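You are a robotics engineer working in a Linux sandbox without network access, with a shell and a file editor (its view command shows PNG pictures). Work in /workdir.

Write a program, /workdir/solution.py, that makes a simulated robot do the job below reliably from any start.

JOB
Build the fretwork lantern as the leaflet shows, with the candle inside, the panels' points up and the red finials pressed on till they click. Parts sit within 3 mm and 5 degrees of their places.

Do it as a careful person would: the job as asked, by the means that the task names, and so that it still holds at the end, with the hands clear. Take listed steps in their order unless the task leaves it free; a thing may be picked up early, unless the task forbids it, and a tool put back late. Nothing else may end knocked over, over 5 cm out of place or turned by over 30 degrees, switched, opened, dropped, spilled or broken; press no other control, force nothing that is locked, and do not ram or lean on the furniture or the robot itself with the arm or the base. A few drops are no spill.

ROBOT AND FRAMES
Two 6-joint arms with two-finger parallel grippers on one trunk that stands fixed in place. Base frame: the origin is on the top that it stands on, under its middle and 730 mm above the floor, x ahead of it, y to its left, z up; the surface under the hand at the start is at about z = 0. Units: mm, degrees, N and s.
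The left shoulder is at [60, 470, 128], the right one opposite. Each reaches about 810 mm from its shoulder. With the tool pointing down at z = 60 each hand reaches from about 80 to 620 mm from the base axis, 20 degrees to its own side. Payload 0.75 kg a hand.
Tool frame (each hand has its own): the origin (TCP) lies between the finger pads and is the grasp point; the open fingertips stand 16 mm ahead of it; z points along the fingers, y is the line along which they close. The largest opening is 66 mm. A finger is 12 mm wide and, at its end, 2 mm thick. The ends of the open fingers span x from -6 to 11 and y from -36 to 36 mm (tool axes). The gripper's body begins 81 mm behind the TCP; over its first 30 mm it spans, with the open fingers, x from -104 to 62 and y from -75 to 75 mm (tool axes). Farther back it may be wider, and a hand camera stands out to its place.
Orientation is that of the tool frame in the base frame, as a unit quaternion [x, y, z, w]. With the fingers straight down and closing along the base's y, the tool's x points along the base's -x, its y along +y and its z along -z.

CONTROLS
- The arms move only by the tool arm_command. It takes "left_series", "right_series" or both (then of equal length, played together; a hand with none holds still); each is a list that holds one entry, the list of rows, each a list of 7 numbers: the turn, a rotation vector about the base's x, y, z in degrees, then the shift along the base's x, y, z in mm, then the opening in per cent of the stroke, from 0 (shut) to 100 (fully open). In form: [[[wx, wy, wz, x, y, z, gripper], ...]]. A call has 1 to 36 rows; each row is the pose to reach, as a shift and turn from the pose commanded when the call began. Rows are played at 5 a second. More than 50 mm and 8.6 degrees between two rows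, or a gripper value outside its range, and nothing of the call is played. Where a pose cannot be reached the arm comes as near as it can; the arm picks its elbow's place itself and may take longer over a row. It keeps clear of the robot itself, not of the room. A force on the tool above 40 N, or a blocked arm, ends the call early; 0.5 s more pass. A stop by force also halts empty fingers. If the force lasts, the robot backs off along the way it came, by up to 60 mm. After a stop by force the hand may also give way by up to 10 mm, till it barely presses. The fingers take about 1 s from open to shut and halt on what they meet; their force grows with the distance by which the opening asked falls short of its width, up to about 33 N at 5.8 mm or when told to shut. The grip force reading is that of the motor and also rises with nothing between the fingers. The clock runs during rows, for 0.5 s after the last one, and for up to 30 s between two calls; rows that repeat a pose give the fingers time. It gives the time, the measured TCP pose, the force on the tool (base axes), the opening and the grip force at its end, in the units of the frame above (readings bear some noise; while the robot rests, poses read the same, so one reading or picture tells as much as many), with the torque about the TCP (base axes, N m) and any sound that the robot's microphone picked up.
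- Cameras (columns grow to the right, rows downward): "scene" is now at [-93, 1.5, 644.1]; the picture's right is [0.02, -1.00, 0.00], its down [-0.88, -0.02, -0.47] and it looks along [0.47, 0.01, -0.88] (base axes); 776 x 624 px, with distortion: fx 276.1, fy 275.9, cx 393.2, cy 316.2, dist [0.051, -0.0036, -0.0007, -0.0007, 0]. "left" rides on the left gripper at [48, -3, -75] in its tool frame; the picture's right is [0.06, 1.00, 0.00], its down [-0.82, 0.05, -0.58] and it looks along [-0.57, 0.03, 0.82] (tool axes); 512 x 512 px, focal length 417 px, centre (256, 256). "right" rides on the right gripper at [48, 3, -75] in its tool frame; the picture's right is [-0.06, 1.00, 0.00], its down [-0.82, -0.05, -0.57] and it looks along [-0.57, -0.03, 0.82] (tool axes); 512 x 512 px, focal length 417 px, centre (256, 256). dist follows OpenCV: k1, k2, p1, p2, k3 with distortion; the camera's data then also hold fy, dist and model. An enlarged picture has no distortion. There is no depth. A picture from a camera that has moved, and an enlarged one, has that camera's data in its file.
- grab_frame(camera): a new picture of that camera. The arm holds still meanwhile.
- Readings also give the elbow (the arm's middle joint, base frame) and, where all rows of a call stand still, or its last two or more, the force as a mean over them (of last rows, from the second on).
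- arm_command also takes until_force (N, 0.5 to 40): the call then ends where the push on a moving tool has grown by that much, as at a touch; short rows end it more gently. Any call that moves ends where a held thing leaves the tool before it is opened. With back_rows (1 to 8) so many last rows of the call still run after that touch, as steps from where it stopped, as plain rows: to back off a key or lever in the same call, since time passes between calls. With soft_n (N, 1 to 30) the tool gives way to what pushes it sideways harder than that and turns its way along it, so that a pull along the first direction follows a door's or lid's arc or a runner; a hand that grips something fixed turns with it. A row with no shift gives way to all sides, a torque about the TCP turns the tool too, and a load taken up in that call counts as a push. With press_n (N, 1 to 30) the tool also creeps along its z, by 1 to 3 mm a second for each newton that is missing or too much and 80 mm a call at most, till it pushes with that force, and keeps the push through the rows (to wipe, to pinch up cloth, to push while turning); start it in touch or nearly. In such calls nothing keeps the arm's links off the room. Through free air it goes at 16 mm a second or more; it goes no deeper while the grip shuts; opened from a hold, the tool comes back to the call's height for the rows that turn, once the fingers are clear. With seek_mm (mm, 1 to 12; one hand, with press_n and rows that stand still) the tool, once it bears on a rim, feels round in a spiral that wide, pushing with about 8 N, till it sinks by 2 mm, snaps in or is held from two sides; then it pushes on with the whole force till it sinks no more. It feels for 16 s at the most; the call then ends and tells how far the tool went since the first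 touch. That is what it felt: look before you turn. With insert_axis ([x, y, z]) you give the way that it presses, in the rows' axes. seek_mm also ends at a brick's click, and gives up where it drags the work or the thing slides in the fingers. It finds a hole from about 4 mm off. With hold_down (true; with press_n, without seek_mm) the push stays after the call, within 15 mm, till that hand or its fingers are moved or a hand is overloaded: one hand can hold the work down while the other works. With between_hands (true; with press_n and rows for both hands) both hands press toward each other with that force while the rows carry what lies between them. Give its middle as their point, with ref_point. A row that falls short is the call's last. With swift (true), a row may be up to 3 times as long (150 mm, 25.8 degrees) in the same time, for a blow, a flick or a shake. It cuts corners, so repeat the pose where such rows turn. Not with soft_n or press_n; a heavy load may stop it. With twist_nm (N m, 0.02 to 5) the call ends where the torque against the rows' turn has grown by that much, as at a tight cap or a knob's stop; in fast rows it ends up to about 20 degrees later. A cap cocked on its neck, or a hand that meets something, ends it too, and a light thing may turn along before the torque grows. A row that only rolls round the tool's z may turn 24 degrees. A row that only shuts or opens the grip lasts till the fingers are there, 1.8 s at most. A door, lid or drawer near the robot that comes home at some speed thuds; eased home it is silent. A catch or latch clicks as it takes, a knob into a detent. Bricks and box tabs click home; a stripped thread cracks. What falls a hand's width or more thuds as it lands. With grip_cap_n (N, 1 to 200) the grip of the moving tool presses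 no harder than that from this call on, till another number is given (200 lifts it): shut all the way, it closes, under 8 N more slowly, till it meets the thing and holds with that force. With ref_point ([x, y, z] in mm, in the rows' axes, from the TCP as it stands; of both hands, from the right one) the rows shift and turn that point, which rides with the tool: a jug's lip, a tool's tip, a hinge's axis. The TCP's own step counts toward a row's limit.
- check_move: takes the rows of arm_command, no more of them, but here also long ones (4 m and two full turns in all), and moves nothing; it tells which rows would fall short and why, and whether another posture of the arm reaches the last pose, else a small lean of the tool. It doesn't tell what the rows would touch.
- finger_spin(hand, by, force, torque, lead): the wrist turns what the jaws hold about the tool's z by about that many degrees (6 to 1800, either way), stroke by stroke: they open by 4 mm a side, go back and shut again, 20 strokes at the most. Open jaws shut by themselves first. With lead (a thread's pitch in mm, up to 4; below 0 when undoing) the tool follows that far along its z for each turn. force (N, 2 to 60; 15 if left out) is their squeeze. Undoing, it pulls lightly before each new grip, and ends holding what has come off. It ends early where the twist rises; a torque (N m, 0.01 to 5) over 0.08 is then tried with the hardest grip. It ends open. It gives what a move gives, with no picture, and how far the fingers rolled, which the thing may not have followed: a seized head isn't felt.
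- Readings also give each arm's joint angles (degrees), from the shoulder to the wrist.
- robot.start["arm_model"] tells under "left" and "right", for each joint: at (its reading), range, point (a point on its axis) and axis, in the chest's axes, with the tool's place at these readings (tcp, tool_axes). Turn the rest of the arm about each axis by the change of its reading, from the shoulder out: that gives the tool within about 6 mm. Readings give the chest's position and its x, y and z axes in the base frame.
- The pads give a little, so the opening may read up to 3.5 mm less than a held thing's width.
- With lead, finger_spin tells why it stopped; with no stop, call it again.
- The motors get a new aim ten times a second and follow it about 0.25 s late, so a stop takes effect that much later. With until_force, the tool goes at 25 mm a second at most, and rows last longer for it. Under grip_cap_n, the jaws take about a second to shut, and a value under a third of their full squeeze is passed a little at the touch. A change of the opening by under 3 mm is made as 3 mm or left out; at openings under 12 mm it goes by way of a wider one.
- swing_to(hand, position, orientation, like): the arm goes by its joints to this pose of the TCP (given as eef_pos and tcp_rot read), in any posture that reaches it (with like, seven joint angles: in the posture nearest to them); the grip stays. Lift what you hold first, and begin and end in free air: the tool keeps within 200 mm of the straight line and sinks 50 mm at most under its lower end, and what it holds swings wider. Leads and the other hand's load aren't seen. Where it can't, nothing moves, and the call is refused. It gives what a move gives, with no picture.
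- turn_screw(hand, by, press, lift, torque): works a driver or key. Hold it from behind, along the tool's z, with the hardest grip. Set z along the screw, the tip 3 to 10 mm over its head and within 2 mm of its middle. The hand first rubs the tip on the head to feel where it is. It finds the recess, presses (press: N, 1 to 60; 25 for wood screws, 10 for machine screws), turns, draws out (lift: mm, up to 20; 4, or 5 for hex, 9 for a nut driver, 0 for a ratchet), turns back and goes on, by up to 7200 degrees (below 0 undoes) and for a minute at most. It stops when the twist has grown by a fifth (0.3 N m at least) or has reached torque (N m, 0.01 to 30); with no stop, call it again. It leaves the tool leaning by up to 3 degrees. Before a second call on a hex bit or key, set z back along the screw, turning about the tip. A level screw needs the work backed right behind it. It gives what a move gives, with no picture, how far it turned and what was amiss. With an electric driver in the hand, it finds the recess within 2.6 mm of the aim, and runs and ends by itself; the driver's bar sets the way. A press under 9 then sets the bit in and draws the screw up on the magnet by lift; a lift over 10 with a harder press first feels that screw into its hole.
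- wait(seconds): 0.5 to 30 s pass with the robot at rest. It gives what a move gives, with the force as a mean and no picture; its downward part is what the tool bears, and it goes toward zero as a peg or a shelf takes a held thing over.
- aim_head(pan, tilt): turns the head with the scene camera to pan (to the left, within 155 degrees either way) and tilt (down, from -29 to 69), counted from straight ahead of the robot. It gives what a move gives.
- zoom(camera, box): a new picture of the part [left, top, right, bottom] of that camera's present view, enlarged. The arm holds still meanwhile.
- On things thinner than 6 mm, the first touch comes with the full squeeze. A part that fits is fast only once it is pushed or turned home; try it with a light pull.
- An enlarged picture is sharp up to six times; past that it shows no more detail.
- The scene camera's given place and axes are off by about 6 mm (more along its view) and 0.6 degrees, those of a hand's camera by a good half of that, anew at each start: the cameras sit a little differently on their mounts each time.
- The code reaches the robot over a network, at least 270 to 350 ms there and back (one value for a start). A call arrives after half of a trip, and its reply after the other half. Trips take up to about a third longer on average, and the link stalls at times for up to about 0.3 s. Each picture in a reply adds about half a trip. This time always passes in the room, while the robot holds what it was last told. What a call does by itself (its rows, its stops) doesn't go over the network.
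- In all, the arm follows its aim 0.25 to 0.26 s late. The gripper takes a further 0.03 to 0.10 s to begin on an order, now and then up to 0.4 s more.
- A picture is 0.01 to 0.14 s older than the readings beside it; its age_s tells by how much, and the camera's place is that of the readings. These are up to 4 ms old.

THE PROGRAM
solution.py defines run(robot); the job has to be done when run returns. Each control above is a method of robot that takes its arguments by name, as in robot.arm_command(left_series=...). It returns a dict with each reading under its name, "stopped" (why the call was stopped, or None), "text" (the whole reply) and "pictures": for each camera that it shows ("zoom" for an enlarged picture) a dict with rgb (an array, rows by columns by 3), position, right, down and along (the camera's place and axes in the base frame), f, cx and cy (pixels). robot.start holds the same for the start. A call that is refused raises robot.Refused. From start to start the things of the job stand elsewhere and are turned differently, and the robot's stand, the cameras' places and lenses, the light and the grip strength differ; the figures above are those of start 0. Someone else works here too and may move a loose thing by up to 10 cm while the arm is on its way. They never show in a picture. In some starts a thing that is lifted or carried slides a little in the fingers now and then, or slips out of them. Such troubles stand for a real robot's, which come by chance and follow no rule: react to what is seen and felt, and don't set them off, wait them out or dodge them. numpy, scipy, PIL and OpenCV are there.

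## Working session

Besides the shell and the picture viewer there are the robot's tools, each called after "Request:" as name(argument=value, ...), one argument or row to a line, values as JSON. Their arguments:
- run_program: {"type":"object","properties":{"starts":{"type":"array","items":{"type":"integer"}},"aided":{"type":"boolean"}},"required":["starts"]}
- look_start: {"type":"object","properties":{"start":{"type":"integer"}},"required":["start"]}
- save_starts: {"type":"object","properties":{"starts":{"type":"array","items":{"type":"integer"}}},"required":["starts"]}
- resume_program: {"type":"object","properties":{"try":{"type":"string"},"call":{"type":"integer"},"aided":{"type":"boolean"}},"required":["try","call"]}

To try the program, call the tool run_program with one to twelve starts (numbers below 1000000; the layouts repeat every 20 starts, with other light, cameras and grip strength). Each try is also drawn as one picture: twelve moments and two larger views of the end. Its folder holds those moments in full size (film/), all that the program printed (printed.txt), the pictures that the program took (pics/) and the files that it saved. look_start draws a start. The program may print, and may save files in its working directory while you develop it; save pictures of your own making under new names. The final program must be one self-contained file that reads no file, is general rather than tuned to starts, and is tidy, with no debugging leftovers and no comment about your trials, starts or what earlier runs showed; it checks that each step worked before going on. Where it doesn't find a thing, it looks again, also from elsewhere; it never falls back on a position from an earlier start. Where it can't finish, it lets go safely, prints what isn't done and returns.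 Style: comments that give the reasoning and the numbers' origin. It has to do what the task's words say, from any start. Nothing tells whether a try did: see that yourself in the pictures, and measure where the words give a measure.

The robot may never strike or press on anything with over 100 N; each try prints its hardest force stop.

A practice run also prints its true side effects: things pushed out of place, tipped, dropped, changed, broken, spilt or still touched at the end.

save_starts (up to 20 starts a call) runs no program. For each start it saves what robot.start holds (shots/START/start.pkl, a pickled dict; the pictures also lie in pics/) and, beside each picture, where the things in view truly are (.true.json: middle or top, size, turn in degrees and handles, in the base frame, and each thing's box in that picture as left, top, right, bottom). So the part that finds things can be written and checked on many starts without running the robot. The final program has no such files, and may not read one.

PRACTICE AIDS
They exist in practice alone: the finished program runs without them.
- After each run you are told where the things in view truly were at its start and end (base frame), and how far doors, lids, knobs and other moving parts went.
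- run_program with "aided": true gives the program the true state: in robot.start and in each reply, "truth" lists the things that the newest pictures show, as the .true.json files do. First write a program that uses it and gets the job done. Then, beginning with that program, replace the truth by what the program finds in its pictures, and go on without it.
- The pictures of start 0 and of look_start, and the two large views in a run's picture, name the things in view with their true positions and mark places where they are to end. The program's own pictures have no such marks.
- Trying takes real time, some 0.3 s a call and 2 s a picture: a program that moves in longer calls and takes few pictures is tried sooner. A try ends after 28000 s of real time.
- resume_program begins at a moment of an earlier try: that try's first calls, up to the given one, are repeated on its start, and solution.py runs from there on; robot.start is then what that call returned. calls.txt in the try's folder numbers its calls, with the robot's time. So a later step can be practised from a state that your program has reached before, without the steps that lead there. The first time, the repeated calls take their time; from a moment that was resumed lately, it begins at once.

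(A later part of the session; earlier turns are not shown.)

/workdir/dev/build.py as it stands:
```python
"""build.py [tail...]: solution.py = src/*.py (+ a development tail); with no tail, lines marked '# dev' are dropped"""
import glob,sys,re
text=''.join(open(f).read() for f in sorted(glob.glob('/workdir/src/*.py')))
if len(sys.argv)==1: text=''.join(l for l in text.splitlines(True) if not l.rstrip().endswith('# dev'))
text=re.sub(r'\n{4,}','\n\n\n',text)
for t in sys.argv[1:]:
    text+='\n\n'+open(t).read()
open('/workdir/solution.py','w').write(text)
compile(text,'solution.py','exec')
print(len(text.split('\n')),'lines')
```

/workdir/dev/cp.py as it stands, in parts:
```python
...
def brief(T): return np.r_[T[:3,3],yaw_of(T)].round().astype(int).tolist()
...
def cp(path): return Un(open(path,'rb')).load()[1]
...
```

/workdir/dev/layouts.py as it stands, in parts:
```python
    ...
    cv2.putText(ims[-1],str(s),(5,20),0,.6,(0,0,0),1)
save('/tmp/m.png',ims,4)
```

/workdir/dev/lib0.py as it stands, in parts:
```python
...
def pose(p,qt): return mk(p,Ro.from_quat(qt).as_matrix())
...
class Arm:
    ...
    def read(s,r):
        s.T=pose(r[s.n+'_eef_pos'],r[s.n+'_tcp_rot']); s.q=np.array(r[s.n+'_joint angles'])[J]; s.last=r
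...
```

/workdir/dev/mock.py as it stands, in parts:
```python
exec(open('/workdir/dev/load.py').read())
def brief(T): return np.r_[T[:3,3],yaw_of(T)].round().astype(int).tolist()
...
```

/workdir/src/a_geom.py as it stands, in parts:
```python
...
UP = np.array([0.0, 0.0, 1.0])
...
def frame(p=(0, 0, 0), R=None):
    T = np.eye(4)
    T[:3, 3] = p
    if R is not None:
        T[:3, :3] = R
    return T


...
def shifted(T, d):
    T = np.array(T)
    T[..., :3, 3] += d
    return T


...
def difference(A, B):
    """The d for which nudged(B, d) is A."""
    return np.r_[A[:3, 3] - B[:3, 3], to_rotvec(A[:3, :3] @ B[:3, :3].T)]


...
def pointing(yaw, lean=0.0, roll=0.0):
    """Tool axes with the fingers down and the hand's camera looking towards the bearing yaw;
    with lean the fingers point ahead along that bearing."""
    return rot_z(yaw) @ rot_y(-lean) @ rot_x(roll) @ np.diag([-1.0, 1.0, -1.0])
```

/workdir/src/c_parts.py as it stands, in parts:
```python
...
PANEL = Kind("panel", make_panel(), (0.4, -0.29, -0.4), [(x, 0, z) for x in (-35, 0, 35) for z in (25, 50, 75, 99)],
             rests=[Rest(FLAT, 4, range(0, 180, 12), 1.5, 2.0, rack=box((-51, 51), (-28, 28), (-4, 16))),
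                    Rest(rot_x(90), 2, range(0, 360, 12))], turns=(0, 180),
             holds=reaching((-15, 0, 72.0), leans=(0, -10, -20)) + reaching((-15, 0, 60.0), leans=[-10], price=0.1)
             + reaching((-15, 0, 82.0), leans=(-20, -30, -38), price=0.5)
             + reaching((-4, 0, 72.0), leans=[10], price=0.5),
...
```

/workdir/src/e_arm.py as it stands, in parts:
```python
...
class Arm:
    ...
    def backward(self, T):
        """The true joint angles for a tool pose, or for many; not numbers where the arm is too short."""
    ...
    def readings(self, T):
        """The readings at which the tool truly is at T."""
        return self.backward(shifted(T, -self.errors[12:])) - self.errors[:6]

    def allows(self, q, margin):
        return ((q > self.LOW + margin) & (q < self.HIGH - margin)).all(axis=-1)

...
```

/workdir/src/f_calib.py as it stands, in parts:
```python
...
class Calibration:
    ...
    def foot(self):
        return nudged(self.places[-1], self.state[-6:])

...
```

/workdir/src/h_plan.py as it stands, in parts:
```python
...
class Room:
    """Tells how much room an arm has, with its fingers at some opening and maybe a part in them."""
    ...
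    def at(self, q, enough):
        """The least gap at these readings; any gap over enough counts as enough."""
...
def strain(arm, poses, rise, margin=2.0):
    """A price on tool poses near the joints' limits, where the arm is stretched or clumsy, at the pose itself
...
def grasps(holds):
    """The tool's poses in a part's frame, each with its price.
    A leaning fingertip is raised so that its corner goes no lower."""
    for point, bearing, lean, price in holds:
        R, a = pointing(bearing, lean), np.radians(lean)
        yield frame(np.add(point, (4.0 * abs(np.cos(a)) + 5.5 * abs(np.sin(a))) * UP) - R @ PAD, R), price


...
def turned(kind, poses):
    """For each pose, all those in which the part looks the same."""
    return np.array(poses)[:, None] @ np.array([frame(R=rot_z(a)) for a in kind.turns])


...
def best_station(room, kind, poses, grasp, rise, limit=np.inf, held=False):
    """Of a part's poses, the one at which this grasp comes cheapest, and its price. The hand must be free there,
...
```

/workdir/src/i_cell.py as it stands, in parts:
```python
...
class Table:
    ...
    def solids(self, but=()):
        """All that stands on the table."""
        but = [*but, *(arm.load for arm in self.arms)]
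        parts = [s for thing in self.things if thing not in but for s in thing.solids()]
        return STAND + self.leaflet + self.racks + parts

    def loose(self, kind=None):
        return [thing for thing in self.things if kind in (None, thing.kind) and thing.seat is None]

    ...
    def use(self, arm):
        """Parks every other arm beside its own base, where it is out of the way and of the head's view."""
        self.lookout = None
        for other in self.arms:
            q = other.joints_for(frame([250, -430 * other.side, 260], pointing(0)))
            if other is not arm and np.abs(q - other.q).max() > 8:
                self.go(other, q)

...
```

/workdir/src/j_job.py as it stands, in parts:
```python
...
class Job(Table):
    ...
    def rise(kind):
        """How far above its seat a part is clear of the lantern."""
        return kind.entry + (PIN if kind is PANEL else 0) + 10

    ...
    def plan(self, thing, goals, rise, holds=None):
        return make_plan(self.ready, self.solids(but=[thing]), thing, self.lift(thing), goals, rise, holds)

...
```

```bash
cd /workdir; cat > dev/t_body.py <<'EOF'
def run(robot):
    arms={n:Arm(robot,n) for n in("left","right")}
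    rng=np.random.default_rng(1); out=[]
    n="right"; a=arms[n]
    start=frame(robot.start[n+"_eef_pos"],Rotation.from_quat(robot.start[n+"_tcp_rot"]).as_matrix())
    while len(out)<900:
        T=frame([rng.uniform(-60,130),rng.uniform(-190,60),rng.uniform(15,130)],pointing(rng.uniform(-180,180),rng.uniform(-60,60)))
        q=a.backward(T)
        if not a.allows(q,0): continue
        row=np.r_[np.roll(difference(T,start),3),50].tolist()
        try: t=robot.check_move(**{n+"_series":[[row]]})["text"]
        except robot.Refused as e: t='REFUSED '+str(e)
        out.append((T,q,t))
    pickle.dump(out,open('body.pkl','wb'))
    for T,q,t in out[:12]: print(T[:3,3].round(),q.round(),t[:300].replace('\n',' | '))
EOF
python3 dev/build.py dev/common.py dev/t_body.py; grep -n "def pointing" -A8 src/a_geom.py
```

```text
2362 lines
120:def pointing(yaw, lean=0.0, roll=0.0):
121-    """Tool axes with the fingers down and the hand's camera looking towards the bearing yaw;
122-    with lean the fingers point ahead along that bearing."""
123-    return rot_z(yaw) @ rot_y(-lean) @ rot_x(roll) @ np.diag([-1.0, 1.0, -1.0])
124-
```

Request:
run_program(
  starts=[3],
)

```text
start 3: the program crashed; ended at 0 s after 0 calls; force stops 0; side effects: none; picture: runs/043_start3/film.png
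truly, at the start (base frame, mm): lantern foot middle [228.0, 40.0, 11.0], turned -85.0 degrees; grooved post middle [173.0, 336.0, 75.0], turned 0.0 degrees; fretwork panel middle [303.0, 322.0, 56.0], turned 0.0 degrees; grooved post middle [173.0, 282.0, 75.0], turned 90.0 degrees; fretwork panel middle [303.0, 268.0, 56.0], turned 0.0 degrees; grooved post middle [173.0, 228.0, 75.0], turned -90.0 degrees; fretwork panel middle [303.0, 218.0, 56.0], turned 0.0 degrees; grooved post middle [173.0, 174.0, 75.0], turned 0.0 degrees; fretwork panel middle [303.0, 168.0, 56.0], turned 0.0 degrees; brass candle cup middle [177.0, -354.0, 7.0], turned -34.0 degrees; votive candle middle [339.0, -47.0, 20.0], turned 141.0 degrees; lantern roof middle [348.0, -155.0, 17.0], turned -90.0 degrees; brass cowl middle [20.0, -289.0, 20.0], turned 144.0 degrees; wooden finial middle [98.0, -332.0, 12.0], turned -17.0 degrees; wooden finial middle [27.0, -76.0, 12.0], turned -121.0 degrees; wooden finial middle [82.0, -84.0, 12.0], turned 78.0 degrees
truly, at the end (base frame, mm): lantern foot middle [228.0, 40.0, 11.0], turned -85.0 degrees; grooved post middle [173.0, 336.0, 75.0], turned 0.0 degrees; fretwork panel middle [303.0, 322.0, 56.0], turned 0.0 degrees; grooved post middle [173.0, 282.0, 75.0], turned 90.0 degrees; fretwork panel middle [303.0, 268.0, 56.0], turned 0.0 degrees; grooved post middle [173.0, 228.0, 75.0], turned -90.0 degrees; fretwork panel middle [303.0, 218.0, 56.0], turned 0.0 degrees; grooved post middle [173.0, 174.0, 75.0], turned 0.0 degrees; fretwork panel middle [303.0, 168.0, 56.0], turned 0.0 degrees; brass candle cup middle [177.0, -354.0, 7.0], turned -34.0 degrees; votive candle middle [339.0, -47.0, 20.0], turned 141.0 degrees; lantern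 roof middle [348.0, -155.0, 17.0], turned -90.0 degrees; brass cowl middle [20.0, -289.0, 20.0], turned 144.0 degrees; wooden finial middle [98.0, -332.0, 12.0], turned -17.0 degrees; wooden finial middle [27.0, -76.0, 12.0], turned -121.0 degrees; wooden finial middle [82.0, -84.0, 12.0], turned 78.0 degrees
Traceback (most recent call last):
  File "solution.py", line 2348, in run
    arms={n:Arm(robot,n) for n in("left","right")}
            ~~~^^^^^^^^^
  File "solution.py", line 713, in __init__
    self.lens = View(robot.start["pictures"][name])
                ~~~~^^^^^^^^^^^^^^^^^^^^^^^^^^^^^^^
  File "solution.py", line 2321, in _v
    _vi(self,p); self.n=ROBOT[0].n
                        ^^^^^^^^^^
AttributeError: 'NoneType' object has no attribute 'n'
```

```bash
cd /workdir; sed -i '1i import pickle' dev/t_body.py; python3 dev/build.py dev/t_body.py; grep -c "# dev" solution.py
```

```text
2294 lines
26
```

Request:
run_program(
  starts=[3],
)

```text
start 3: the program ran to its end; ended at 346 s after 900 calls; force stops 0; side effects: none; picture: runs/044_start3/film.png
truly, at the start (base frame, mm): lantern foot middle [228.0, 40.0, 11.0], turned -85.0 degrees; grooved post middle [173.0, 336.0, 75.0], turned 0.0 degrees; fretwork panel middle [303.0, 322.0, 56.0], turned 0.0 degrees; grooved post middle [173.0, 282.0, 75.0], turned 90.0 degrees; fretwork panel middle [303.0, 268.0, 56.0], turned 0.0 degrees; grooved post middle [173.0, 228.0, 75.0], turned -90.0 degrees; fretwork panel middle [303.0, 218.0, 56.0], turned 0.0 degrees; grooved post middle [173.0, 174.0, 75.0], turned 0.0 degrees; fretwork panel middle [303.0, 168.0, 56.0], turned 0.0 degrees; brass candle cup middle [177.0, -354.0, 7.0], turned -34.0 degrees; votive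 candle middle [339.0, -47.0, 20.0], turned 141.0 degrees; lantern roof middle [348.0, -155.0, 17.0], turned -90.0 degrees; brass cowl middle [20.0, -289.0, 20.0], turned 144.0 degrees; wooden finial middle [98.0, -332.0, 12.0], turned -17.0 degrees; wooden finial middle [27.0, -76.0, 12.0], turned -121.0 degrees; wooden finial middle [82.0, -84.0, 12.0], turned 78.0 degrees
truly, at the end (base frame, mm): lantern foot middle [228.0, 40.0, 11.0], turned -85.0 degrees; grooved post middle [173.0, 336.0, 75.0], turned 0.0 degrees; fretwork panel middle [303.0, 322.0, 56.0], turned 0.0 degrees; grooved post middle [173.0, 282.0, 75.0], turned 90.0 degrees; fretwork panel middle [303.0, 268.0, 56.0], turned 0.0 degrees; grooved post middle [173.0, 228.0, 75.0], turned -90.0 degrees; fretwork panel middle [303.0, 218.0, 56.0], turned 0.0 degrees; grooved post middle [173.0, 174.0, 75.0], turned 0.0 degrees; fretwork panel middle [303.0, 168.0, 56.0], turned 0.0 degrees; brass candle cup middle [177.0, -354.0, 7.0], turned -34.0 degrees; votive candle middle [339.0, -47.0, 20.0], turned 141.0 degrees; lantern roof middle [348.0, -155.0, 17.0], turned -90.0 degrees; brass cowl middle [20.0, -289.0, 20.0], turned 144.0 degrees; wooden finial middle [98.0, -332.0, 12.0], turned -17.0 degrees; wooden finial middle [27.0, -76.0, 12.0], turned -121.0 degrees; wooden finial middle [82.0, -84.0, 12.0], turned 78.0 degrees
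[  83. -120.   71.] [  61.   20.  113.   50.   81. -137.] every row is in reach
[ 114. -180.   76.] [ 50.  11. 125.  47.  79.  40.] every row is in reach
[  89. -116.  103.] [ 67.  17. 102.  34.  87.  48.] every row is in reach
[ 32. -96.  87.] [ 70.  21. 108.  52.  82.  48.] every row is in reach
[  98. -177.  110.] [  57.  -21.  151.   73.   42. -110.] every row is in reach
[  38. -125.   60.] [ 74.  18. 110.  37.  77.  46.] every row is in reach
[  93. -122.   87.] [  69.   -9.  143.   78.   29. -106.] every row is in reach
[ 47.  36. 114.] [  74.   26.   92.   59.   65. -106.] every row is in reach
[  91. -110.  100.] [ 74.  -2. 121.  27.  51. 105.] every row is in reach
[53. 15. 37.] [  71.   31.  103.   72.   59. -125.] right hand would fall short: row 1 (row 1: the arm would meet the robot's body; short by 32.0 mm and 12.0 degrees; no clear posture reaches the last pose from here)
[  68. -174.  111.] [  64.   -1.  124.   40.   74. -124.] every row is in reach
[  69. -110.  114.] [ 67.   0. 123.  50.  59.  72.] every row is in reach
```

```bash
cd /workdir; cat dev/load.py | head -20; cat > /tmp/b.py <<'EOF'
exec(open('/workdir/dev/load.py').read())
import pickle,re,collections
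D=pickle.load(open('/workdir/runs/044_start3/body.pkl','rb'))
print(collections.Counter(re.sub(r'[\d.]+','#',t)[:150] for T,q,t in D))
bad=np.array(['in reach' not in t for T,q,t in D])
Ts=np.array([d[0] for d in D]); Q=np.array([d[1] for d in D])
import matplotlib; matplotlib.use('Agg'); import matplotlib.pyplot as plt
f,ax=plt.subplots(2,3,figsize=(16,10))
for k,b in enumerate((0,50,100)):
    P=Ts[:,:3,3]-b*Ts[:,:3,2]
    ax[0,k].scatter(P[:,1],P[:,0],c=np.where(bad,'r','g'),s=6); ax[0,k].set_aspect('equal'); ax[0,k].set_title('back %d'%b)
    ax[1,k].scatter(np.hypot(P[:,0],P[:,1]),P[:,2],c=np.where(bad,'r','g'),s=6)
plt.savefig('/tmp/m.png',dpi=70)
EOF
python3 /tmp/b.py
```

```text
import glob,os,pickle,time,sys
for _f in sorted(glob.glob('/workdir/src/*.py')):
    exec(compile(open(_f).read(),_f,'exec'))
np.set_printoptions(precision=2,suppress=True,linewidth=200)
def draw(view,items,scale=2,others=()):
    im=cv2.resize(view.rgb,None,fx=scale,fy=scale,interpolation=cv2.INTER_CUBIC)
    for k,(shape,T) in enumerate(items):
        oth=list(others)+[s for j,(sh,P) in enumerate(items) if j!=k for s in sh.placed(P)]
        m=Matches(view,shape,T,oth,np.eye(6)*1e-3)
        if not m.count: continue
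        hit=((np.abs(m.offset)<2*np.hypot(.55,.1*m.scale)[:,None])&(m.strength>.25)).any(axis=1)
        for u,h in zip(m.uv,hit):
            cv2.circle(im,tuple(int(v) for v in np.round(((u+.5)*scale-.5)*16)),int(16*max(1,scale*.6)),(0,255,255) if h else (255,0,255),-1,cv2.LINE_AA,4)
    return im
def save(name,ims,cols=3):
    if not isinstance(ims,list): ims=[ims]
    h=max(i.shape[0] for i in ims); w=max(i.shape[1] for i in ims); cols=min(cols,len(ims))
    W=np.zeros((h*((len(ims)+cols-1)//cols),w*cols,3),np.uint8)
    for k,i in enumerate(ims): W[k//cols*h:k//cols*h+i.shape[0],k%cols*w:k%cols*w+i.shape[1]]=i
    cv2.imwrite(name,W[...,::-1])
Counter({'every row is in reach': 734, 'right hand would fall short: row # (row #: joint # at its end (# is at the shoulder); short by # mm and # degrees; another posture of the arm reaches ': 134, "right hand would fall short: row # (row #: the arm would meet the robot's body; short by # mm and # degrees; no clear posture reaches the last pose fr": 24, 'right hand would fall short: row # (row #: joint # at its end (# is at the shoulder); short by # mm and # degrees; no clear posture reaches the last p': 6, 'right hand would fall short: row # (row #: joint #, # at its end (# is at the shoulder); short by # mm and # degrees; another posture of the arm reach': 2})Traceback (most recent call last):
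  File "/tmp/b.py", line 7, in <module>
    import matplotlib; matplotlib.use('Agg'); import matplotlib.pyplot as plt
    ^^^^^^^^^^^^^^^^^
ModuleNotFoundError: No module named 'matplotlib'
```

```bash
cd /workdir; cat > /tmp/b.py <<'EOF'
exec(open('/workdir/dev/load.py').read())
import pickle,re,collections
D=pickle.load(open('/workdir/runs/044_start3/body.pkl','rb'))
D=[d for d in D if 'at its end' not in d[2]]
bad=np.array(['in reach' not in t for T,q,t in D])
Ts=np.array([d[0] for d in D]); Q=np.array([d[1] for d in D])
for T,q,t in D:
    if 'body' in t: print(T[:3,3].round(),T[:3,2].round(2),T[:3,0].round(2),q.round(),re.findall(r'short by ([\d.]+) mm and ([\d.]+)',t))
P=Ts[:,:3,3]
near=np.argsort(np.where(bad,999,np.hypot(P[:,0],P[:,1])))[:30]
print()
for k in near: T=Ts[k]; print(T[:3,3].round(),T[:3,2].round(2),T[:3,0].round(2),Q[k].round(),np.hypot(*P[k,:2]).round())
EOF
python3 /tmp/b.py
```

```text
[53. 15. 37.] [-0.71  0.43 -0.55] [ 0.47 -0.28 -0.84] [  71.   31.  103.   72.   59. -125.] [('32.0', '12.0')]
[86. 31. 31.] [-0.47  0.71 -0.53] [-0.29  0.44  0.85] [ 72.  27. 114.  96.  42.  48.] [('9.0', '2.0')]
[ 16. -46.  15.] [-0.84 -0.04 -0.54] [-0.54 -0.03  0.84] [74. 38. 95. 54. 80. 45.] [('59.0', '8.0')]
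[68. -1. 53.] [-0.55  0.66 -0.5 ] [-0.32  0.39  0.86] [ 71.  22. 119.  92.  48.  47.] [('5.0', '1.0')]
[56. 40. 35.] [-0.73  0.09 -0.67] [ 0.67 -0.08 -0.74] [  74.   42.   75.   48.   78. -117.] [('29.0', '12.0')]
[ 37. -46.  20.] [-0.69  0.5  -0.52] [ 0.42 -0.31 -0.85] [  71.   25.  122.   84.   55. -140.] [('6.0', '2.0')]
[45. 44. 24.] [-0.79  0.   -0.62] [-0.62  0.    0.79] [74. 49. 68. 50. 85. 60.] [('42.0', '5.0')]
[ 13. -47.  31.] [-0.76  0.16 -0.63] [-0.62  0.13  0.78] [ 75.  27. 107.  58.  66.  52.] [('41.0', '5.0')]
[ 24. -79.  31.] [-0.74  0.27 -0.61] [ 0.58 -0.21 -0.79] [  72.   21.  119.   65.   61. -133.] [('10.0', '4.0')]
[25. 45. 61.] [-0.81  0.29 -0.51] [-0.48  0.18  0.86] [75. 37. 88. 66. 70. 61.] [('54.0', '8.0')]
[ 33. -67.  20.] [-0.65  0.33 -0.69] [-0.61  0.31  0.73] [ 73.  21. 120.  65.  52.  52.] [('15.0', '2.0')]
[34. 13. 26.] [-0.68  0.41 -0.6 ] [-0.51  0.31  0.8 ] [ 74.  30. 105.  70.  55.  57.] [('50.0', '7.0')]
[ 21. -31.  69.] [-0.77  0.37 -0.51] [-0.46  0.22  0.86] [ 72.  23. 112.  72.  64.  52.] [('22.0', '4.0')]
[37. 59. 71.] [-0.7   0.5  -0.51] [-0.42  0.3   0.86] [75. 31. 96. 74. 57. 63.] [('44.0', '7.0')]
[73. 23. 21.] [-0.46  0.58 -0.67] [-0.42  0.53  0.74] [ 74.  26. 110.  76.  38.  65.] [('36.0', '6.0')]
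[37. 25. 53.] [-0.64  0.56 -0.52] [-0.4   0.34  0.85] [ 75.  26. 109.  82.  51.  55.] [('46.0', '8.0')]
[45. 33. 78.] [-0.76  0.35 -0.54] [-0.49  0.23  0.84] [72. 31. 93. 65. 67. 63.] [('26.0', '4.0')]
[ 37. -43.  49.] [-0.67  0.18 -0.72] [ 0.69 -0.19 -0.7 ] [  74.   23.  106.   51.   64. -120.] [('15.0', '7.0')]
[ 54. -35.  37.] [-0.8  -0.12 -0.58] [-0.58 -0.08  0.81] [71. 39. 85. 46. 89. 47.] [('25.0', '4.0')]
[25. 16. 97.] [-0.82  0.07 -0.57] [ 0.56 -0.05 -0.82] [  75.   35.   81.   55.   83. -117.] [('14.0', '6.0')]
[48. 18. 68.] [-0.74  0.02 -0.68] [-0.68  0.02  0.74] [74. 38. 77. 46. 83. 62.] [('3.0', '0.0')]
[40. 27. 90.] [-0.75  0.12 -0.65] [-0.64  0.11  0.76] [75. 34. 81. 50. 79. 67.] [('14.0', '2.0')]
[ 14. -64.  60.] [-0.86  0.11 -0.51] [-0.5   0.06  0.86] [ 72.  27. 107.  61.  77.  47.] [('15.0', '2.0')]
[ 44. -63.  50.] [-0.72  0.03 -0.69] [ 0.69 -0.03 -0.72] [  72.   26.  102.   46.   74. -128.] [('9.0', '5.0')]

[ 22. -12. 108.] [-0.74  0.27 -0.62] [-0.58  0.21  0.79] [ 75.  21. 101.  58.  68.  67.] 25.0
[ 33. -12. 113.] [-0.68  0.4  -0.62] [-0.53  0.31  0.78] [ 74.  16. 106.  61.  60.  70.] 35.0
[ 36.  11. 120.] [-0.79  0.01 -0.61] [ 0.61 -0.   -0.79] [  74.   34.   76.   50.   89. -115.] 37.0
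[ 39. -10. 115.] [-0.73  0.03 -0.68] [-0.68  0.03  0.73] [75. 28. 84. 46. 84. 65.] 40.0
[ 37. -30. 113.] [-0.81  0.06 -0.58] [-0.58  0.04  0.82] [72. 26. 92. 53. 84. 59.] 47.0
[ 57. -12. 130.] [-0.74  0.36 -0.57] [ 0.51 -0.25 -0.82] [  69.   19.  101.   61.   70. -113.] 58.0
[ 47.  36. 114.] [-0.7   0.37 -0.61] [ 0.54 -0.29 -0.79] [  74.   26.   92.   59.   65. -106.] 59.0
[ 47. -41. 122.] [-0.79  0.26 -0.55] [-0.52  0.17  0.84] [ 69.  18. 104.  60.  75.  60.] 63.0
[ 63. -19.  85.] [-0.67  0.44 -0.6 ] [-0.5   0.33  0.8 ] [ 69.  19. 110.  66.  59.  62.] 65.0
[ 45. -48. 112.] [-0.62  0.5  -0.6 ] [-0.46  0.38  0.8 ] [ 71.   9. 119.  68.  54.  66.] 66.0
[66. -7. 23.] [-0.7   0.07 -0.71] [ 0.71 -0.07 -0.7 ] [  72.   36.   89.   46.   73. -123.] 66.0
[ 20. -63.  97.] [-0.72  0.13 -0.68] [ 0.67 -0.12 -0.74] [  75.   17.  107.   51.   71. -119.] 67.0
[ 33. -59.  90.] [-0.51  0.67 -0.53] [ 0.32 -0.42 -0.85] [  75.    5.  133.   93.   42. -129.] 68.0
[ 64. -22.  58.] [-0.75  0.27 -0.6 ] [ 0.57 -0.21 -0.8 ] [  69.   27.  102.   59.   68. -124.] 68.0
[ 71. -20.  53.] [-0.51  0.33 -0.79] [-0.67  0.43  0.61] [ 74.  20. 106.  48.  53.  76.] 73.0
[ 23. -70.  74.] [-0.73  0.37 -0.58] [ 0.52 -0.26 -0.82] [  72.   15.  121.   68.   60. -127.] 74.0
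[ 63. -40.  87.] [-0.75  0.06 -0.65] [-0.65  0.05  0.76] [70. 27. 94. 47. 81. 57.] 74.0
[ 73. -15.  84.] [-0.81  0.15 -0.57] [ 0.56 -0.1  -0.82] [  68.   31.   91.   55.   81. -123.] 75.0
[ 73. -17. 124.] [-0.81  0.21 -0.55] [ 0.54 -0.14 -0.83] [  67.   25.   92.   56.   82. -118.] 75.0
[ -1. -75. 129.] [-0.81  0.24 -0.53] [ 0.51 -0.15 -0.85] [  74.   11.  114.   63.   72. -121.] 75.0
[ 74. -13.  72.] [-0.77 -0.3  -0.57] [-0.53 -0.2   0.82] [ 72.  47.  63.  42. 107.  50.] 75.0
[75.  9. 39.] [-0.53  0.18 -0.83] [ 0.78 -0.27 -0.56] [  75.   30.   91.   39.   63. -106.] 76.0
[ 31. -70.  98.] [-0.75  0.12 -0.65] [ 0.64 -0.1  -0.76] [  72.   18.  107.   51.   75. -122.] 77.0
[76. 12. 53.] [-0.7   0.27 -0.66] [ 0.62 -0.24 -0.75] [  70.   31.   93.   54.   67. -116.] 77.0
[ 76. -11.  55.] [-0.53  0.27 -0.8 ] [-0.72  0.36  0.59] [ 73.  23. 100.  44.  58.  76.] 77.0
[ 43. -64.  86.] [-0.68  0.1  -0.73] [-0.72  0.11  0.69] [ 73.  18. 104.  46.  72.  61.] 77.0
[ 70. -34.  56.] [-0.57  0.12 -0.82] [-0.8   0.16  0.58] [73. 24. 98. 39. 67. 67.] 78.0
[ 64.  44. 128.] [-0.6   0.55 -0.58] [-0.43  0.39  0.82] [73. 20. 98. 65. 54. 77.] 78.0
[ 66. -43.  41.] [-0.58  0.29 -0.76] [ 0.68 -0.34 -0.65] [  72.   20.  110.   51.   55. -114.] 79.0
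[ 66. -44. 100.] [-0.45  0.74 -0.5 ] [-0.26  0.43  0.87] [ 71.   6. 131.  96.  42.  51.] 79.0
```

```bash
cd /workdir; dev/lg 042 65 0 9999 | grep -v "aim\|try\|lower\|left at\|hold\|seen" | cut -c1-220 | head -60; cat dev/mock.py; cat dev/mockall
```

```text
33 82 calibrated [105.5, 208.3, 0.1, -0.0, 0.1, 43.9] [3.24 -3.79 0.34 -0.11 0. -0.5 ] [9, 0] [0.06 0.11 -0.13 -1.45 1.35 2.54 -3.94 2.54 3.93 -0.1 -0.01 -0.06 0.79 -1.02 -0.74] [0. 0. 0. 0. 0. 0. 0. 
40 82 site [280.0, 15.0, 0.0, 0.0, 0.0, 45.0] 16.0 foot [105.5, 208.3, 0.1, -0.0, 0.1, 43.9]
40 82 finial ASIDE left 5.7 lean 10 [324.8, 64.1, -0.3, -0.2, -0.8, 75.0] [290.0, 340.0, 0.0, -0.0, -0.0, -90.0]
56 143 finial ASIDE left 6.1 lean 20 [256.3, 38.0, -0.3, 0.3, -0.5, -30.0] [250.0, -140.0, 0.0, 0.0, 0.0, 75.0]
71 182 foot direct left 1.0 lean 20 [105.5, 208.3, 0.1, -0.0, 0.1, 43.9] [280.0, 15.0, 0.0, 0.0, 0.0, -45.0]
80 202 TROUBLE the left arm has no free way there
89 206 TROUBLE the left arm has no free way there
105 234 foot direct left 0.1 lean 0 [250.3, -23.1, 0.4, -0.2, 0.3, -30.2] [280.0, 15.0, 0.0, -0.0, -0.0, -135.0]
145 343 calibrated [282.0, 12.4, 0.1, -0.0, -0.0, -134.9] [-1.63 -1.41 0.65 -0. 0.03 -0.23] [13, 6] [-0.18 0.15 -0.17 -1.46 1.37 2.54 -3.92 2.35 4.04 -0.14 0. -0.06 0.51 -1.11 -0.75] [0.76 0.28 -0.35 
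145 343 cup direct right 0.0 lean 0 [242.6, -238.3, -0.1, 0.2, 0.2, 45.0] [282.0, 12.4, 18.8, -0.0, 0.0, 60.1]
166 380 candle direct right 0.0 lean 0 [386.8, -36.4, 0.1, -0.1, -0.3, 45.0] [282.1, 13.1, 20.2, 0.0, 0.0, 60.1]
189 422 post direct left 0.6 lean 10 [220.5, 286.3, 20.2, -0.0, -0.3, 0.3] [282.3, -52.0, 22.0, -0.0, -0.0, -134.9]
233 508 post direct left 0.1 lean 0 [221.6, 178.4, 20.1, 0.3, -0.2, -89.7] [347.2, 13.1, 22.0, 0.0, 0.0, -44.7]
254 550 post direct left 0.0 lean 0 [221.7, 124.2, 20.2, -0.0, -0.2, 0.4] [283.0, 76.9, 22.0, 0.0, 0.0, 44.7]
288 610 lookout -1.21 [-99.61 -295.46 176.7 ] 18
292 616 reg 1.00/84 [0.28 -0.15 0.09] 0.99/108 [-0.29 -0.09 0.17] 1.00/154 [0.02 -0. -0.05]
299 627 reg 1.00/69 [0.07 -0.15 0.18] 0.99/97 [-0.04 0.14 0.22] 1.00/140 [0.03 -0. -0.07]
305 635 reg 1.00/87 [0.05 0.04 0.15] 0.94/95 [-0.12 0.18 0.23] 0.97/136 [0.03 -0.01 -0.06]
305 635 post direct left 0.3 lean 10 [221.1, 232.5, 20.1, -0.2, -0.3, 90.9] [218.1, 11.2, 22.0, 0.0, 0.0, 134.5]
337 697 TROUBLE neither arm can bring the panel to its place
347 707 TROUBLE neither arm can bring the panel to its place
356 715 TROUBLE neither arm can bring the panel to its place
365 722 TROUBLE neither arm can bring the panel to its place
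374 730 TROUBLE neither arm can bring the panel to its place
383 737 TROUBLE neither arm can bring the panel to its place
392 744 TROUBLE neither arm can bring the panel to its place
401 751 TROUBLE neither arm can bring the panel to its place
401 751 END cpu 92.443941924
exec(open('/workdir/dev/load.py').read())
def brief(T): return np.r_[T[:3,3],yaw_of(T)].round().astype(int).tolist()
VERB=len(sys.argv)>1 and sys.argv[1]=='-v'
LINES=[]; RNG=np.random.default_rng(0)
def log(*a):
    LINES.append(' '.join(map(str,a)))
    if VERB: print(*a)
def checkpoint(*a): pass
NAMES=dict(foot=FOOT,cup=CUP,votive=CANDLE,post=POST,panel=PANEL,roof=ROOF,finial=FINIAL,cowl=COWL)
class Mock(Job):
    ready=property(lambda s:s.arms)
    def __init__(s,n):
        rb=Rb(n); s.arms=[Arm(rb,'left'),Arm(rb,'right')]; s.head=sceneview(n); s.things=[]; s.racks=[]; s.site=None; s.placed=False; s.rows=0; s.bad=[]; s.rng=np.random.default_rng(0); s.lookout=None
        s.leaflet=find_leaflet(s.head) if 0 else []
        for t in truths(n):
            k=next(v for w,v in NAMES.items() if w in t['name']); P=true_pose(t); P[2,3]=k.rests[0].pose[2,3]
            s.things.append(Thing(k,P,k.rests[0]))
            if k.rests[0].rack: s.racks.append((k.rests[0].rack,P))
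        s.foot=s.loose(FOOT)[0]
        for a in s.arms: a.q=a.joints_for(frame([250,-430*a.side,260],pointing(0)))
    def go(s,arm,q,opening=None):
        if q is None: raise Trouble('reach')
        if opening is not None: arm.asked=arm.opening=opening
        r=s.room(arm).route(q); s.rows+=len(r); arm.q=q
        if arm.load: s.top=max(apply(arm.tool_at(k)@arm.hold,arm.load.kind.cloud)[:,2].min() for k in r); log('      carried at',round(s.top))
    def take(s,plan,lift):
        arm=plan.arm; s.use(arm); T=plan.thing.pose@plan.turn@plan.grasp; s.go(arm,s.vantage(arm,T),plan.thing.kind.opening)
        arm.load,arm.hold=plan.thing,inv(plan.grasp); arm.q=arm.joints_for(shifted(T,lift*UP)); arm.asked=0; arm.opening=plan.thing.kind.width; return True
    def drop(s,arm,goal):
        t=arm.load; t.pose=goal; T=goal@inv(arm.hold); arm.load=arm.hold=None; arm.asked=arm.opening=t.kind.opening
        arm.q=arm.joints_for(shifted(T,-BACK_OFF*T[:3,2]),-2); t.rest=t.kind.standing; return t
    def set_down(s,arm,goal):
        s.go(arm,arm.joints_for(shifted(goal,12*UP)@inv(arm.hold))); s.drop(arm,goal)
    def calibrate_all(s): s.use(None)
    def hunt_all(s): pass
    def hunt(s,kind): pass
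    def install(s,kind,place):
        goals,rise=[shifted(s.foot.pose@place,kind.proud*UP)],s.rise(kind)-kind.proud
        if not s.loose(kind): return
        arm=s.fetch(s.loose(kind),goals,rise); H=arm.hold; bad=0
        for i in range(12):
            arm.hold=frame(PAD)@nudged(frame(),RNG.normal(size=6)*(1.5,.5,1.5,.5,1.5,.5))@frame(-PAD)@H
            try: s.go.__func__; g=s.station(arm,goals,rise); assert arm.joints_for(shifted(g,rise*UP)@inv(arm.hold)) is not None
            except Trouble: bad+=1
        if bad: s.bad.append((kind.name,bad))
        arm.hold=H; goal=s.station(arm,goals,rise)
        s.go(arm,arm.joints_for(shifted(goal,rise*UP)@inv(arm.hold)))
        if kind is PANEL:
            s.post_lookout(arm,kind,place)
            if not s.lookout: s.bad.append('nolookout')
        t=s.drop(arm,goal); t.pose=goals[0]; t.seat=t.place=place
for n in [int(a) for a in sys.argv[1:] if a!='-v'] or range(20):
    LINES.clear(); t0=time.time(); j=Mock(n); err=''
    try:
        j.choose_site(); t1=time.time()-t0; j.place_foot()
        for kind in KIT[1:]:
            for place in kind.seats: j.install(kind,place)
    except Trouble as e: err='FAIL '+str(e)
    P=[l.split() for l in LINES if ' lean ' in l]
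    print(n,LINES[0],'%.0f/%.0fs'%(t1,time.time()-t0),err,j.bad or '','\n    ',' '.join('%s%s%s:%s/%s'%(p[0][:3],{'direct':'','RELAY':'*','ASIDE':'+'}[p[1]],p[2][0].upper(),p[3],p[5]) for p in P),'\n    ',*[' '.join(l.split()[1:2]+l.split()[-1:]) +';' for l in LINES if 'lookout' in l],flush=True)
#!/bin/bash
cd /workdir; (OMP_NUM_THREADS=1 python3 dev/mock.py 0 1 2 3 4 5 6 7 8 9 > /tmp/m1.txt 2>&1 &  OMP_NUM_THREADS=1 python3 dev/mock.py 10 11 12 13 14 15 16 17 18 19 > /tmp/m2.txt 2>&1; wait); cat /tmp/m1.txt /tmp/m2.txt
```

```bash
cd /workdir; python3 dev/layouts.py
```

```text
(no output)
```

View /tmp/m.png

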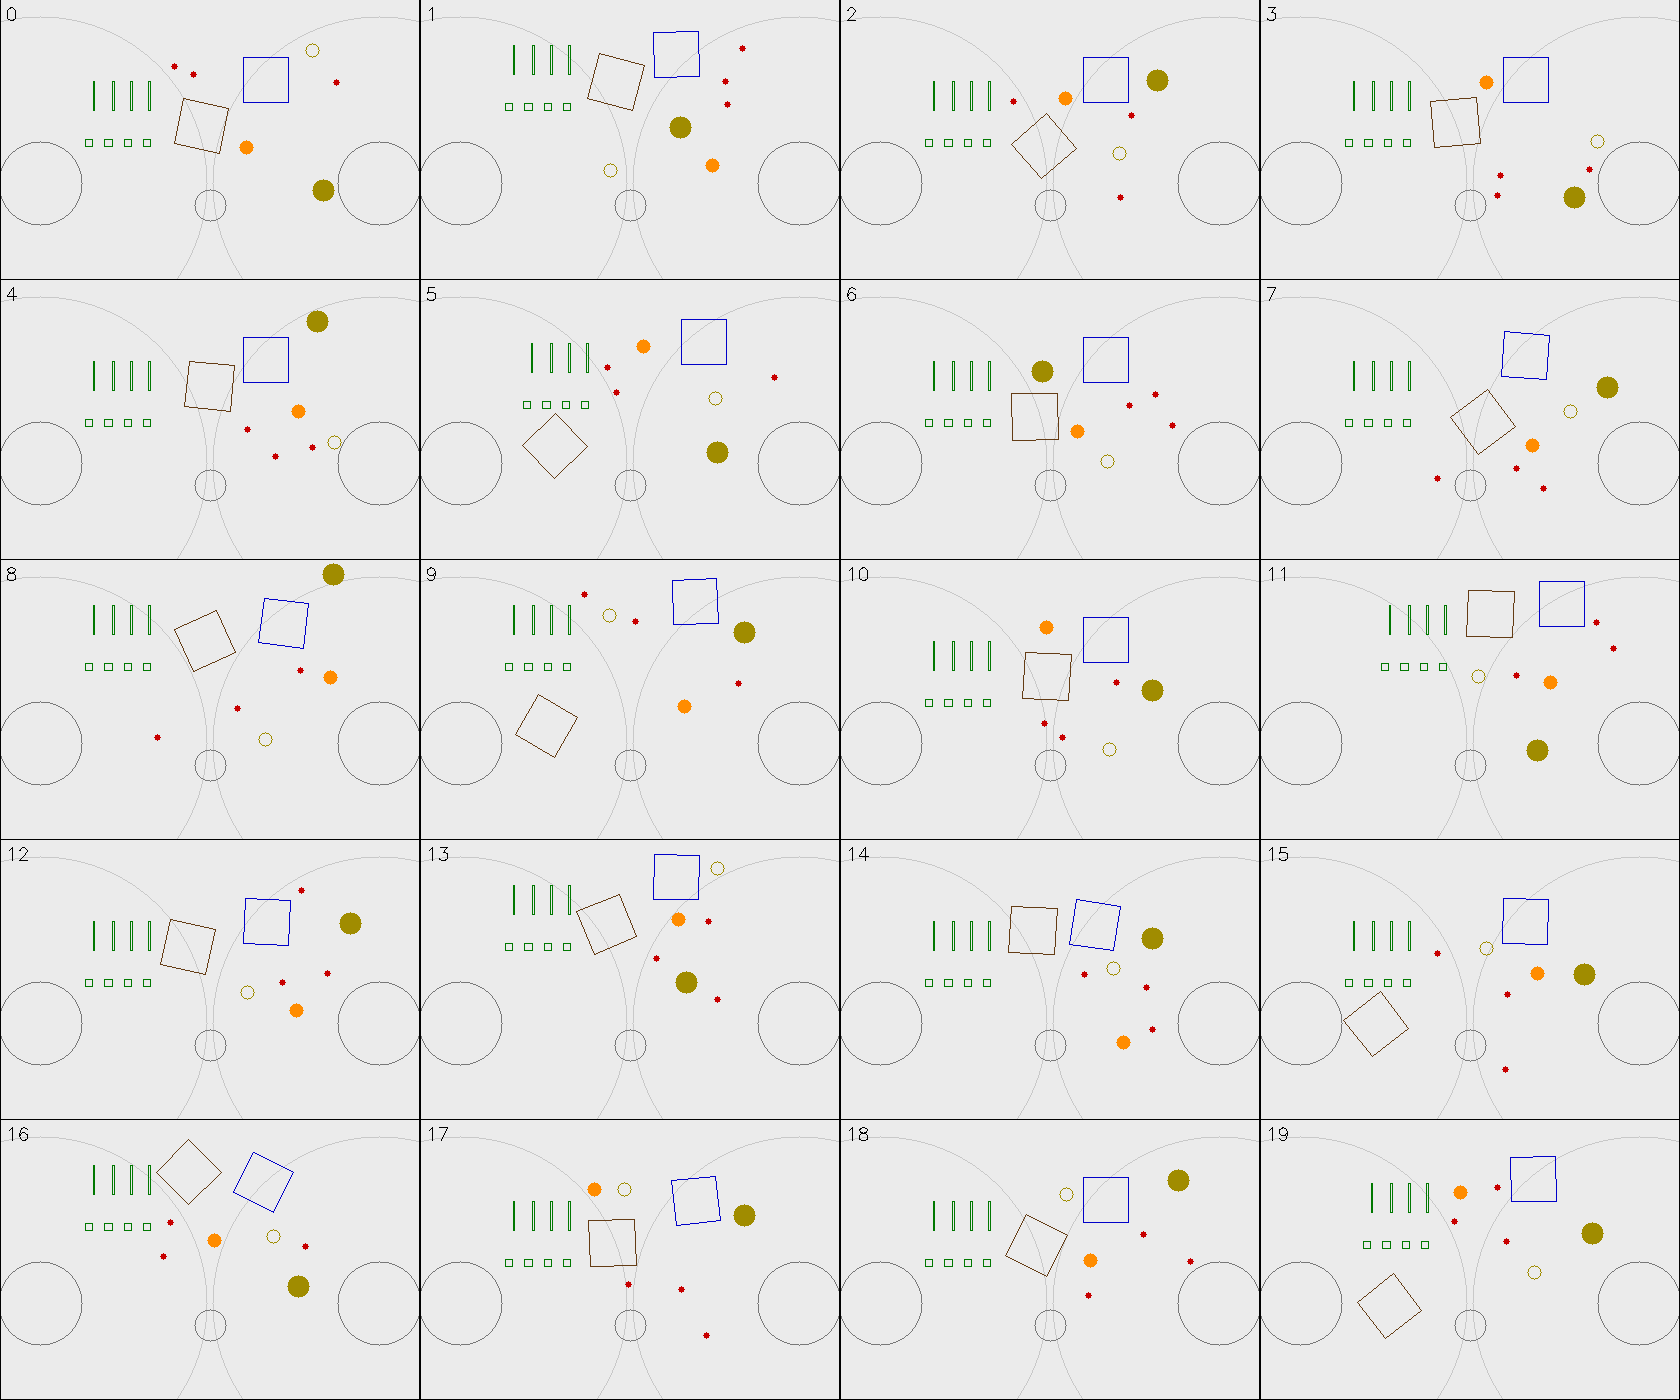

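```bash
cd /workdir; cat dev/cp.py; cat > /tmp/a.py <<'EOF'
exec(open('/workdir/dev/cp.py').read())
j=cp('/workdir/runs/042_start65/cp_install6.pkl')
print(brief(j.foot.pose),[ (t.kind.name,brief(t.pose)) for t in j.loose()])
for place in PANEL.seats:
    goal=j.foot.pose@place
    print('seat',brief(goal))
    for arm in j.arms:
        room=Room(arm,j.solids(),PANEL.opening)
        for hold,(g,p) in zip(PANEL.holds,grasps(PANEL.holds)):
            poses=turned(PANEL,[goal]).reshape(-1,4,4)
            st=strain(arm,poses@g,j.rise(PANEL))
            if np.isfinite(st).any():
                k=st.argmin()
                print('  ',arm.name,hold[0],hold[2],st.round(1),arm.readings(poses[k]@g).round(),arm.readings(shifted(poses[k]@g,j.rise(PANEL)*UP)).round(),'gap',round(room.at(arm.readings(poses[k]@g),8),1),round(best_station(room,PANEL,[goal],g,j.rise(PANEL))[0],1))
    print([ (lambda p:p and round(p.cost,1))(j.plan(t,[goal],j.rise(PANEL))) for t in j.loose(PANEL)])
EOF
python3 /tmp/a.py
```

```text
exec(open('/workdir/dev/load.py').read())
def brief(T): return np.r_[T[:3,3],yaw_of(T)].round().astype(int).tolist()
def log(*a): print(*a)
class Un(pickle.Unpickler):
    def persistent_load(s,i):
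        K={k.name:k for k in KIT}
        return None if i=='robot' else (K[i[0]].rests+K[i[0]].leanings)[i[1]] if isinstance(i,tuple) else globals()[i[1:]] if i[0]=='#' else K[i]
    def find_class(s,m,n):
        return globals()[n] if n in globals() and isinstance(globals()[n],type) and m not in('numpy','builtins') and not m.startswith('numpy') else super().find_class(m,n)
def cp(path): return Un(open(path,'rb')).load()[1]
def pic(R,n):
    a=cv2.imread(R+'fit/%04d.jpg'%n); s=lambda im:cv2.resize(im,(32,32),interpolation=cv2.INTER_AREA).astype(float)
    fs=sorted(glob.glob(R+'pics/*.png')); fs=[f for f in fs if n-20<int(f.split('/')[-1].split('_')[0])<n*1.4+20]
    return min(fs,key=lambda f:np.abs(s(cv2.imread(f))-s(a)).mean())
[283, 10, 0, -135] [('foot', [283, 10, 0, -135]), ('panel', [350, 221, 4, 1]), ('panel', [350, 271, 4, 1]), ('panel', [349, 170, 5, 1]), ('panel', [351, 121, 4, 0]), ('roof', [398, -204, 14, 0]), ('cowl', [92, -246, 0, 0]), ('finial', [290, 338, -1, -90]), ('finial', [348, -351, -1, 0]), ('finial', [303, -402, -1, 0]), ('finial', [250, -139, -1, 75])]
seat [315, -22, 22, -135]
   right (-15, 0, 72.0) 0 [inf 2.1] [60. 32. 66. -0. 85. 14.] [ 60.  37.  30.  -0. 116.  14.] gap 5.3 2.6
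   right (-15, 0, 72.0) -10 [ 3. inf] [  60.   29.   71.   -3.   73. -165.] [  60.   31.   41.   -3.  101. -167.] gap 8 3.0
   right (-15, 0, 72.0) -20 [2.4 inf] [  61.   23.   84.   -7.   58. -162.] [  61.   21.   60.   -6.   83. -165.] gap 6.8 2.4
   right (-15, 0, 60.0) -10 [2.8 inf] [  60.   29.   73.   -3.   71. -165.] [  60.   30.   46.   -3.   97. -166.] gap 7.8 2.8
   right (-15, 0, 82.0) -20 [2.5 inf] [  61.   22.   82.   -7.   59. -162.] [  61.   21.   58.   -6.   85. -165.] gap 8 2.5
   right (-15, 0, 82.0) -30 [ 2. inf] [  63.   17.   93.  -14.   45. -155.] [  63.   13.   72.  -10.   69. -162.] gap 4.9 2.4
   right (-15, 0, 82.0) -38 [1.4 inf] [  64.   14.  101.  -24.   33. -145.] [  64.    9.   82.  -15.   57. -157.] gap 3.0 2.5
   right (-4, 0, 72.0) 10 [inf  0.] [61. 27. 75. -3. 71. 15.] [61. 27. 47. -3. 98. 14.] gap 7.8 0.0
[None, None, None, None]
seat [316, 43, 22, -45]
   left (-15, 0, 72.0) 0 [0.1 inf] [60. 27. 74.  1. 78. 12.] [ 60.  29.  44.   1. 105.  12.] gap 5.4 0.5
   left (-15, 0, 72.0) -20 [inf 2.7] [  61.   19.   90.   -5.   51. -164.] [  61.   16.   68.   -4.   76. -166.] gap 6.5 2.7
   left (-15, 0, 82.0) -20 [inf 2.8] [  61.   18.   89.   -5.   53. -164.] [  61.   16.   65.   -4.   78. -167.] gap 8 2.8
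   left (-15, 0, 82.0) -30 [inf 2.2] [  62.   13.   99.  -12.   38. -157.] [  62.    9.   78.   -8.   63. -164.] gap 4.8 2.7
   left (-15, 0, 82.0) -38 [inf 1.6] [  64.   11.  106.  -22.   27. -147.] [  64.    4.   88.  -13.   51. -159.] gap 2.7 2.8
   left (-4, 0, 72.0) 10 [ 0. inf] [60. 22. 82. -1. 65. 13.] [60. 22. 57. -1. 91. 12.] gap 7.9 0.0
[np.float64(0.5), np.float64(0.5), np.float64(0.6), np.float64(0.6)]
seat [251, 43, 22, 45]
   left (-15, 0, 72.0) 0 [0.2 0.1] [ 65.  23.  81.   1.  75. -73.] [ 65.  22.  55.   1. 101. -73.] gap 5.7 0.4
   left (-15, 0, 72.0) -10 [0.2 0.1] [ 69.  25.  77.  -8.  80. -67.] [ 69.  26.  50.  -8. 106. -72.] gap 8 0.1
   left (-15, 0, 72.0) -20 [0.2 0.9] [59. 21. 87. 22. 68. 94.] [ 59.  18.  64.  21.  91. 103.] gap 6.5 0.2
   left (-15, 0, 60.0) -10 [0.2 0.1] [ 69.  26.  79.  -8.  78. -67.] [ 69.  25.  54.  -8. 103. -71.] gap 8 0.1
   left (-15, 0, 82.0) -20 [0.2 1.1] [59. 20. 86. 22. 69. 95.] [ 59.  19.  62.  21.  93. 103.] gap 8 0.2
   left (-15, 0, 82.0) -30 [0.2 inf] [55. 20. 89. 33. 68. 86.] [55. 17. 68. 31. 89. 98.] gap 5.0 0.6
   left (-15, 0, 82.0) -38 [0.2 inf] [52. 20. 92. 42. 68. 78.] [52. 16. 72. 39. 87. 94.] gap 1.2 1.4
   left (-4, 0, 72.0) 10 [0.4 0.1] [ 62.  21.  84.  12.  71. -79.] [ 62.  20.  59.  11.  96. -75.] gap 8 0.1
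   right (-15, 0, 72.0) -20 [inf 1.7] [  72.   30.   72.  -11.   64. -151.] [  72.   31.   44.   -9.   90. -156.] gap 7.2 1.7
   right (-15, 0, 82.0) -20 [inf  2.] [  72.   29.   71.  -10.   65. -151.] [  72.   32.   40.   -9.   93. -156.] gap 8 2.0
[np.float64(0.3), np.float64(0.3), np.float64(0.4), np.float64(0.4)]
seat [250, -22, 22, 135]
   left (-15, 0, 72.0) -10 [2.9 inf] [  70.   31.   68.   -3.   71. -157.] [  70.   35.   34.   -3.  100. -159.] gap 8 2.9
   left (-15, 0, 72.0) -20 [1.8 inf] [  72.   25.   80.   -9.   56. -152.] [  72.   24.   55.   -7.   82. -156.] gap 7.1 1.8
   left (-15, 0, 60.0) -10 [2.1 inf] [  70.   32.   69.   -3.   69. -157.] [  70.   34.   39.   -3.   96. -159.] gap 8 2.1
   left (-15, 0, 82.0) -20 [1.8 inf] [  72.   25.   79.   -9.   58. -152.] [  72.   25.   52.   -7.   84. -157.] gap 8 1.8
   left (-4, 0, 72.0) 10 [inf 0.5] [71. 29. 71. -3. 69. 24.] [71. 31. 41. -3. 97. 22.] gap 8 0.5
   right (-15, 0, 72.0) 0 [0.1 0.5] [ 65.  27.  74.  -0.  82. -71.] [ 65.  29.  45.  -0. 109. -71.] gap 5.7 0.5
   right (-15, 0, 72.0) -10 [0.8 0.2] [ 63.  26.  76.  10.  77. 105.] [ 63.  27.  49.  10. 104. 109.] gap 8 0.2
   right (-15, 0, 72.0) -20 [inf 0.2] [59. 25. 81. 20. 73. 97.] [ 59.  23.  56.  19.  97. 106.] gap 6.7 0.2
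   right (-15, 0, 60.0) -10 [0.3 0.2] [ 63.  27.  78.  10.  76. 104.] [ 63.  26.  52.   9. 101. 109.] gap 8 0.2
   right (-15, 0, 82.0) -20 [inf 0.2] [59. 24. 79. 20. 75. 97.] [ 59.  24.  53.  19. 100. 106.] gap 8 0.2
   right (-15, 0, 82.0) -30 [inf 0.2] [55. 23. 83. 31. 73. 89.] [ 55.  21.  61.  29.  94. 102.] gap 4.9 0.6
   right (-15, 0, 82.0) -38 [inf 0.2] [52. 24. 86. 41. 72. 81.] [52. 20. 66. 37. 91. 97.] gap 2.9 1.3
   right (-4, 0, 72.0) 10 [0.1 1.9] [ 62.  25.  77.  10.  77. -77.] [ 62.  26.  50.  10. 104. -72.] gap 8 0.1
[np.float64(1.3), np.float64(1.3), np.float64(1.3), np.float64(1.3)]
```

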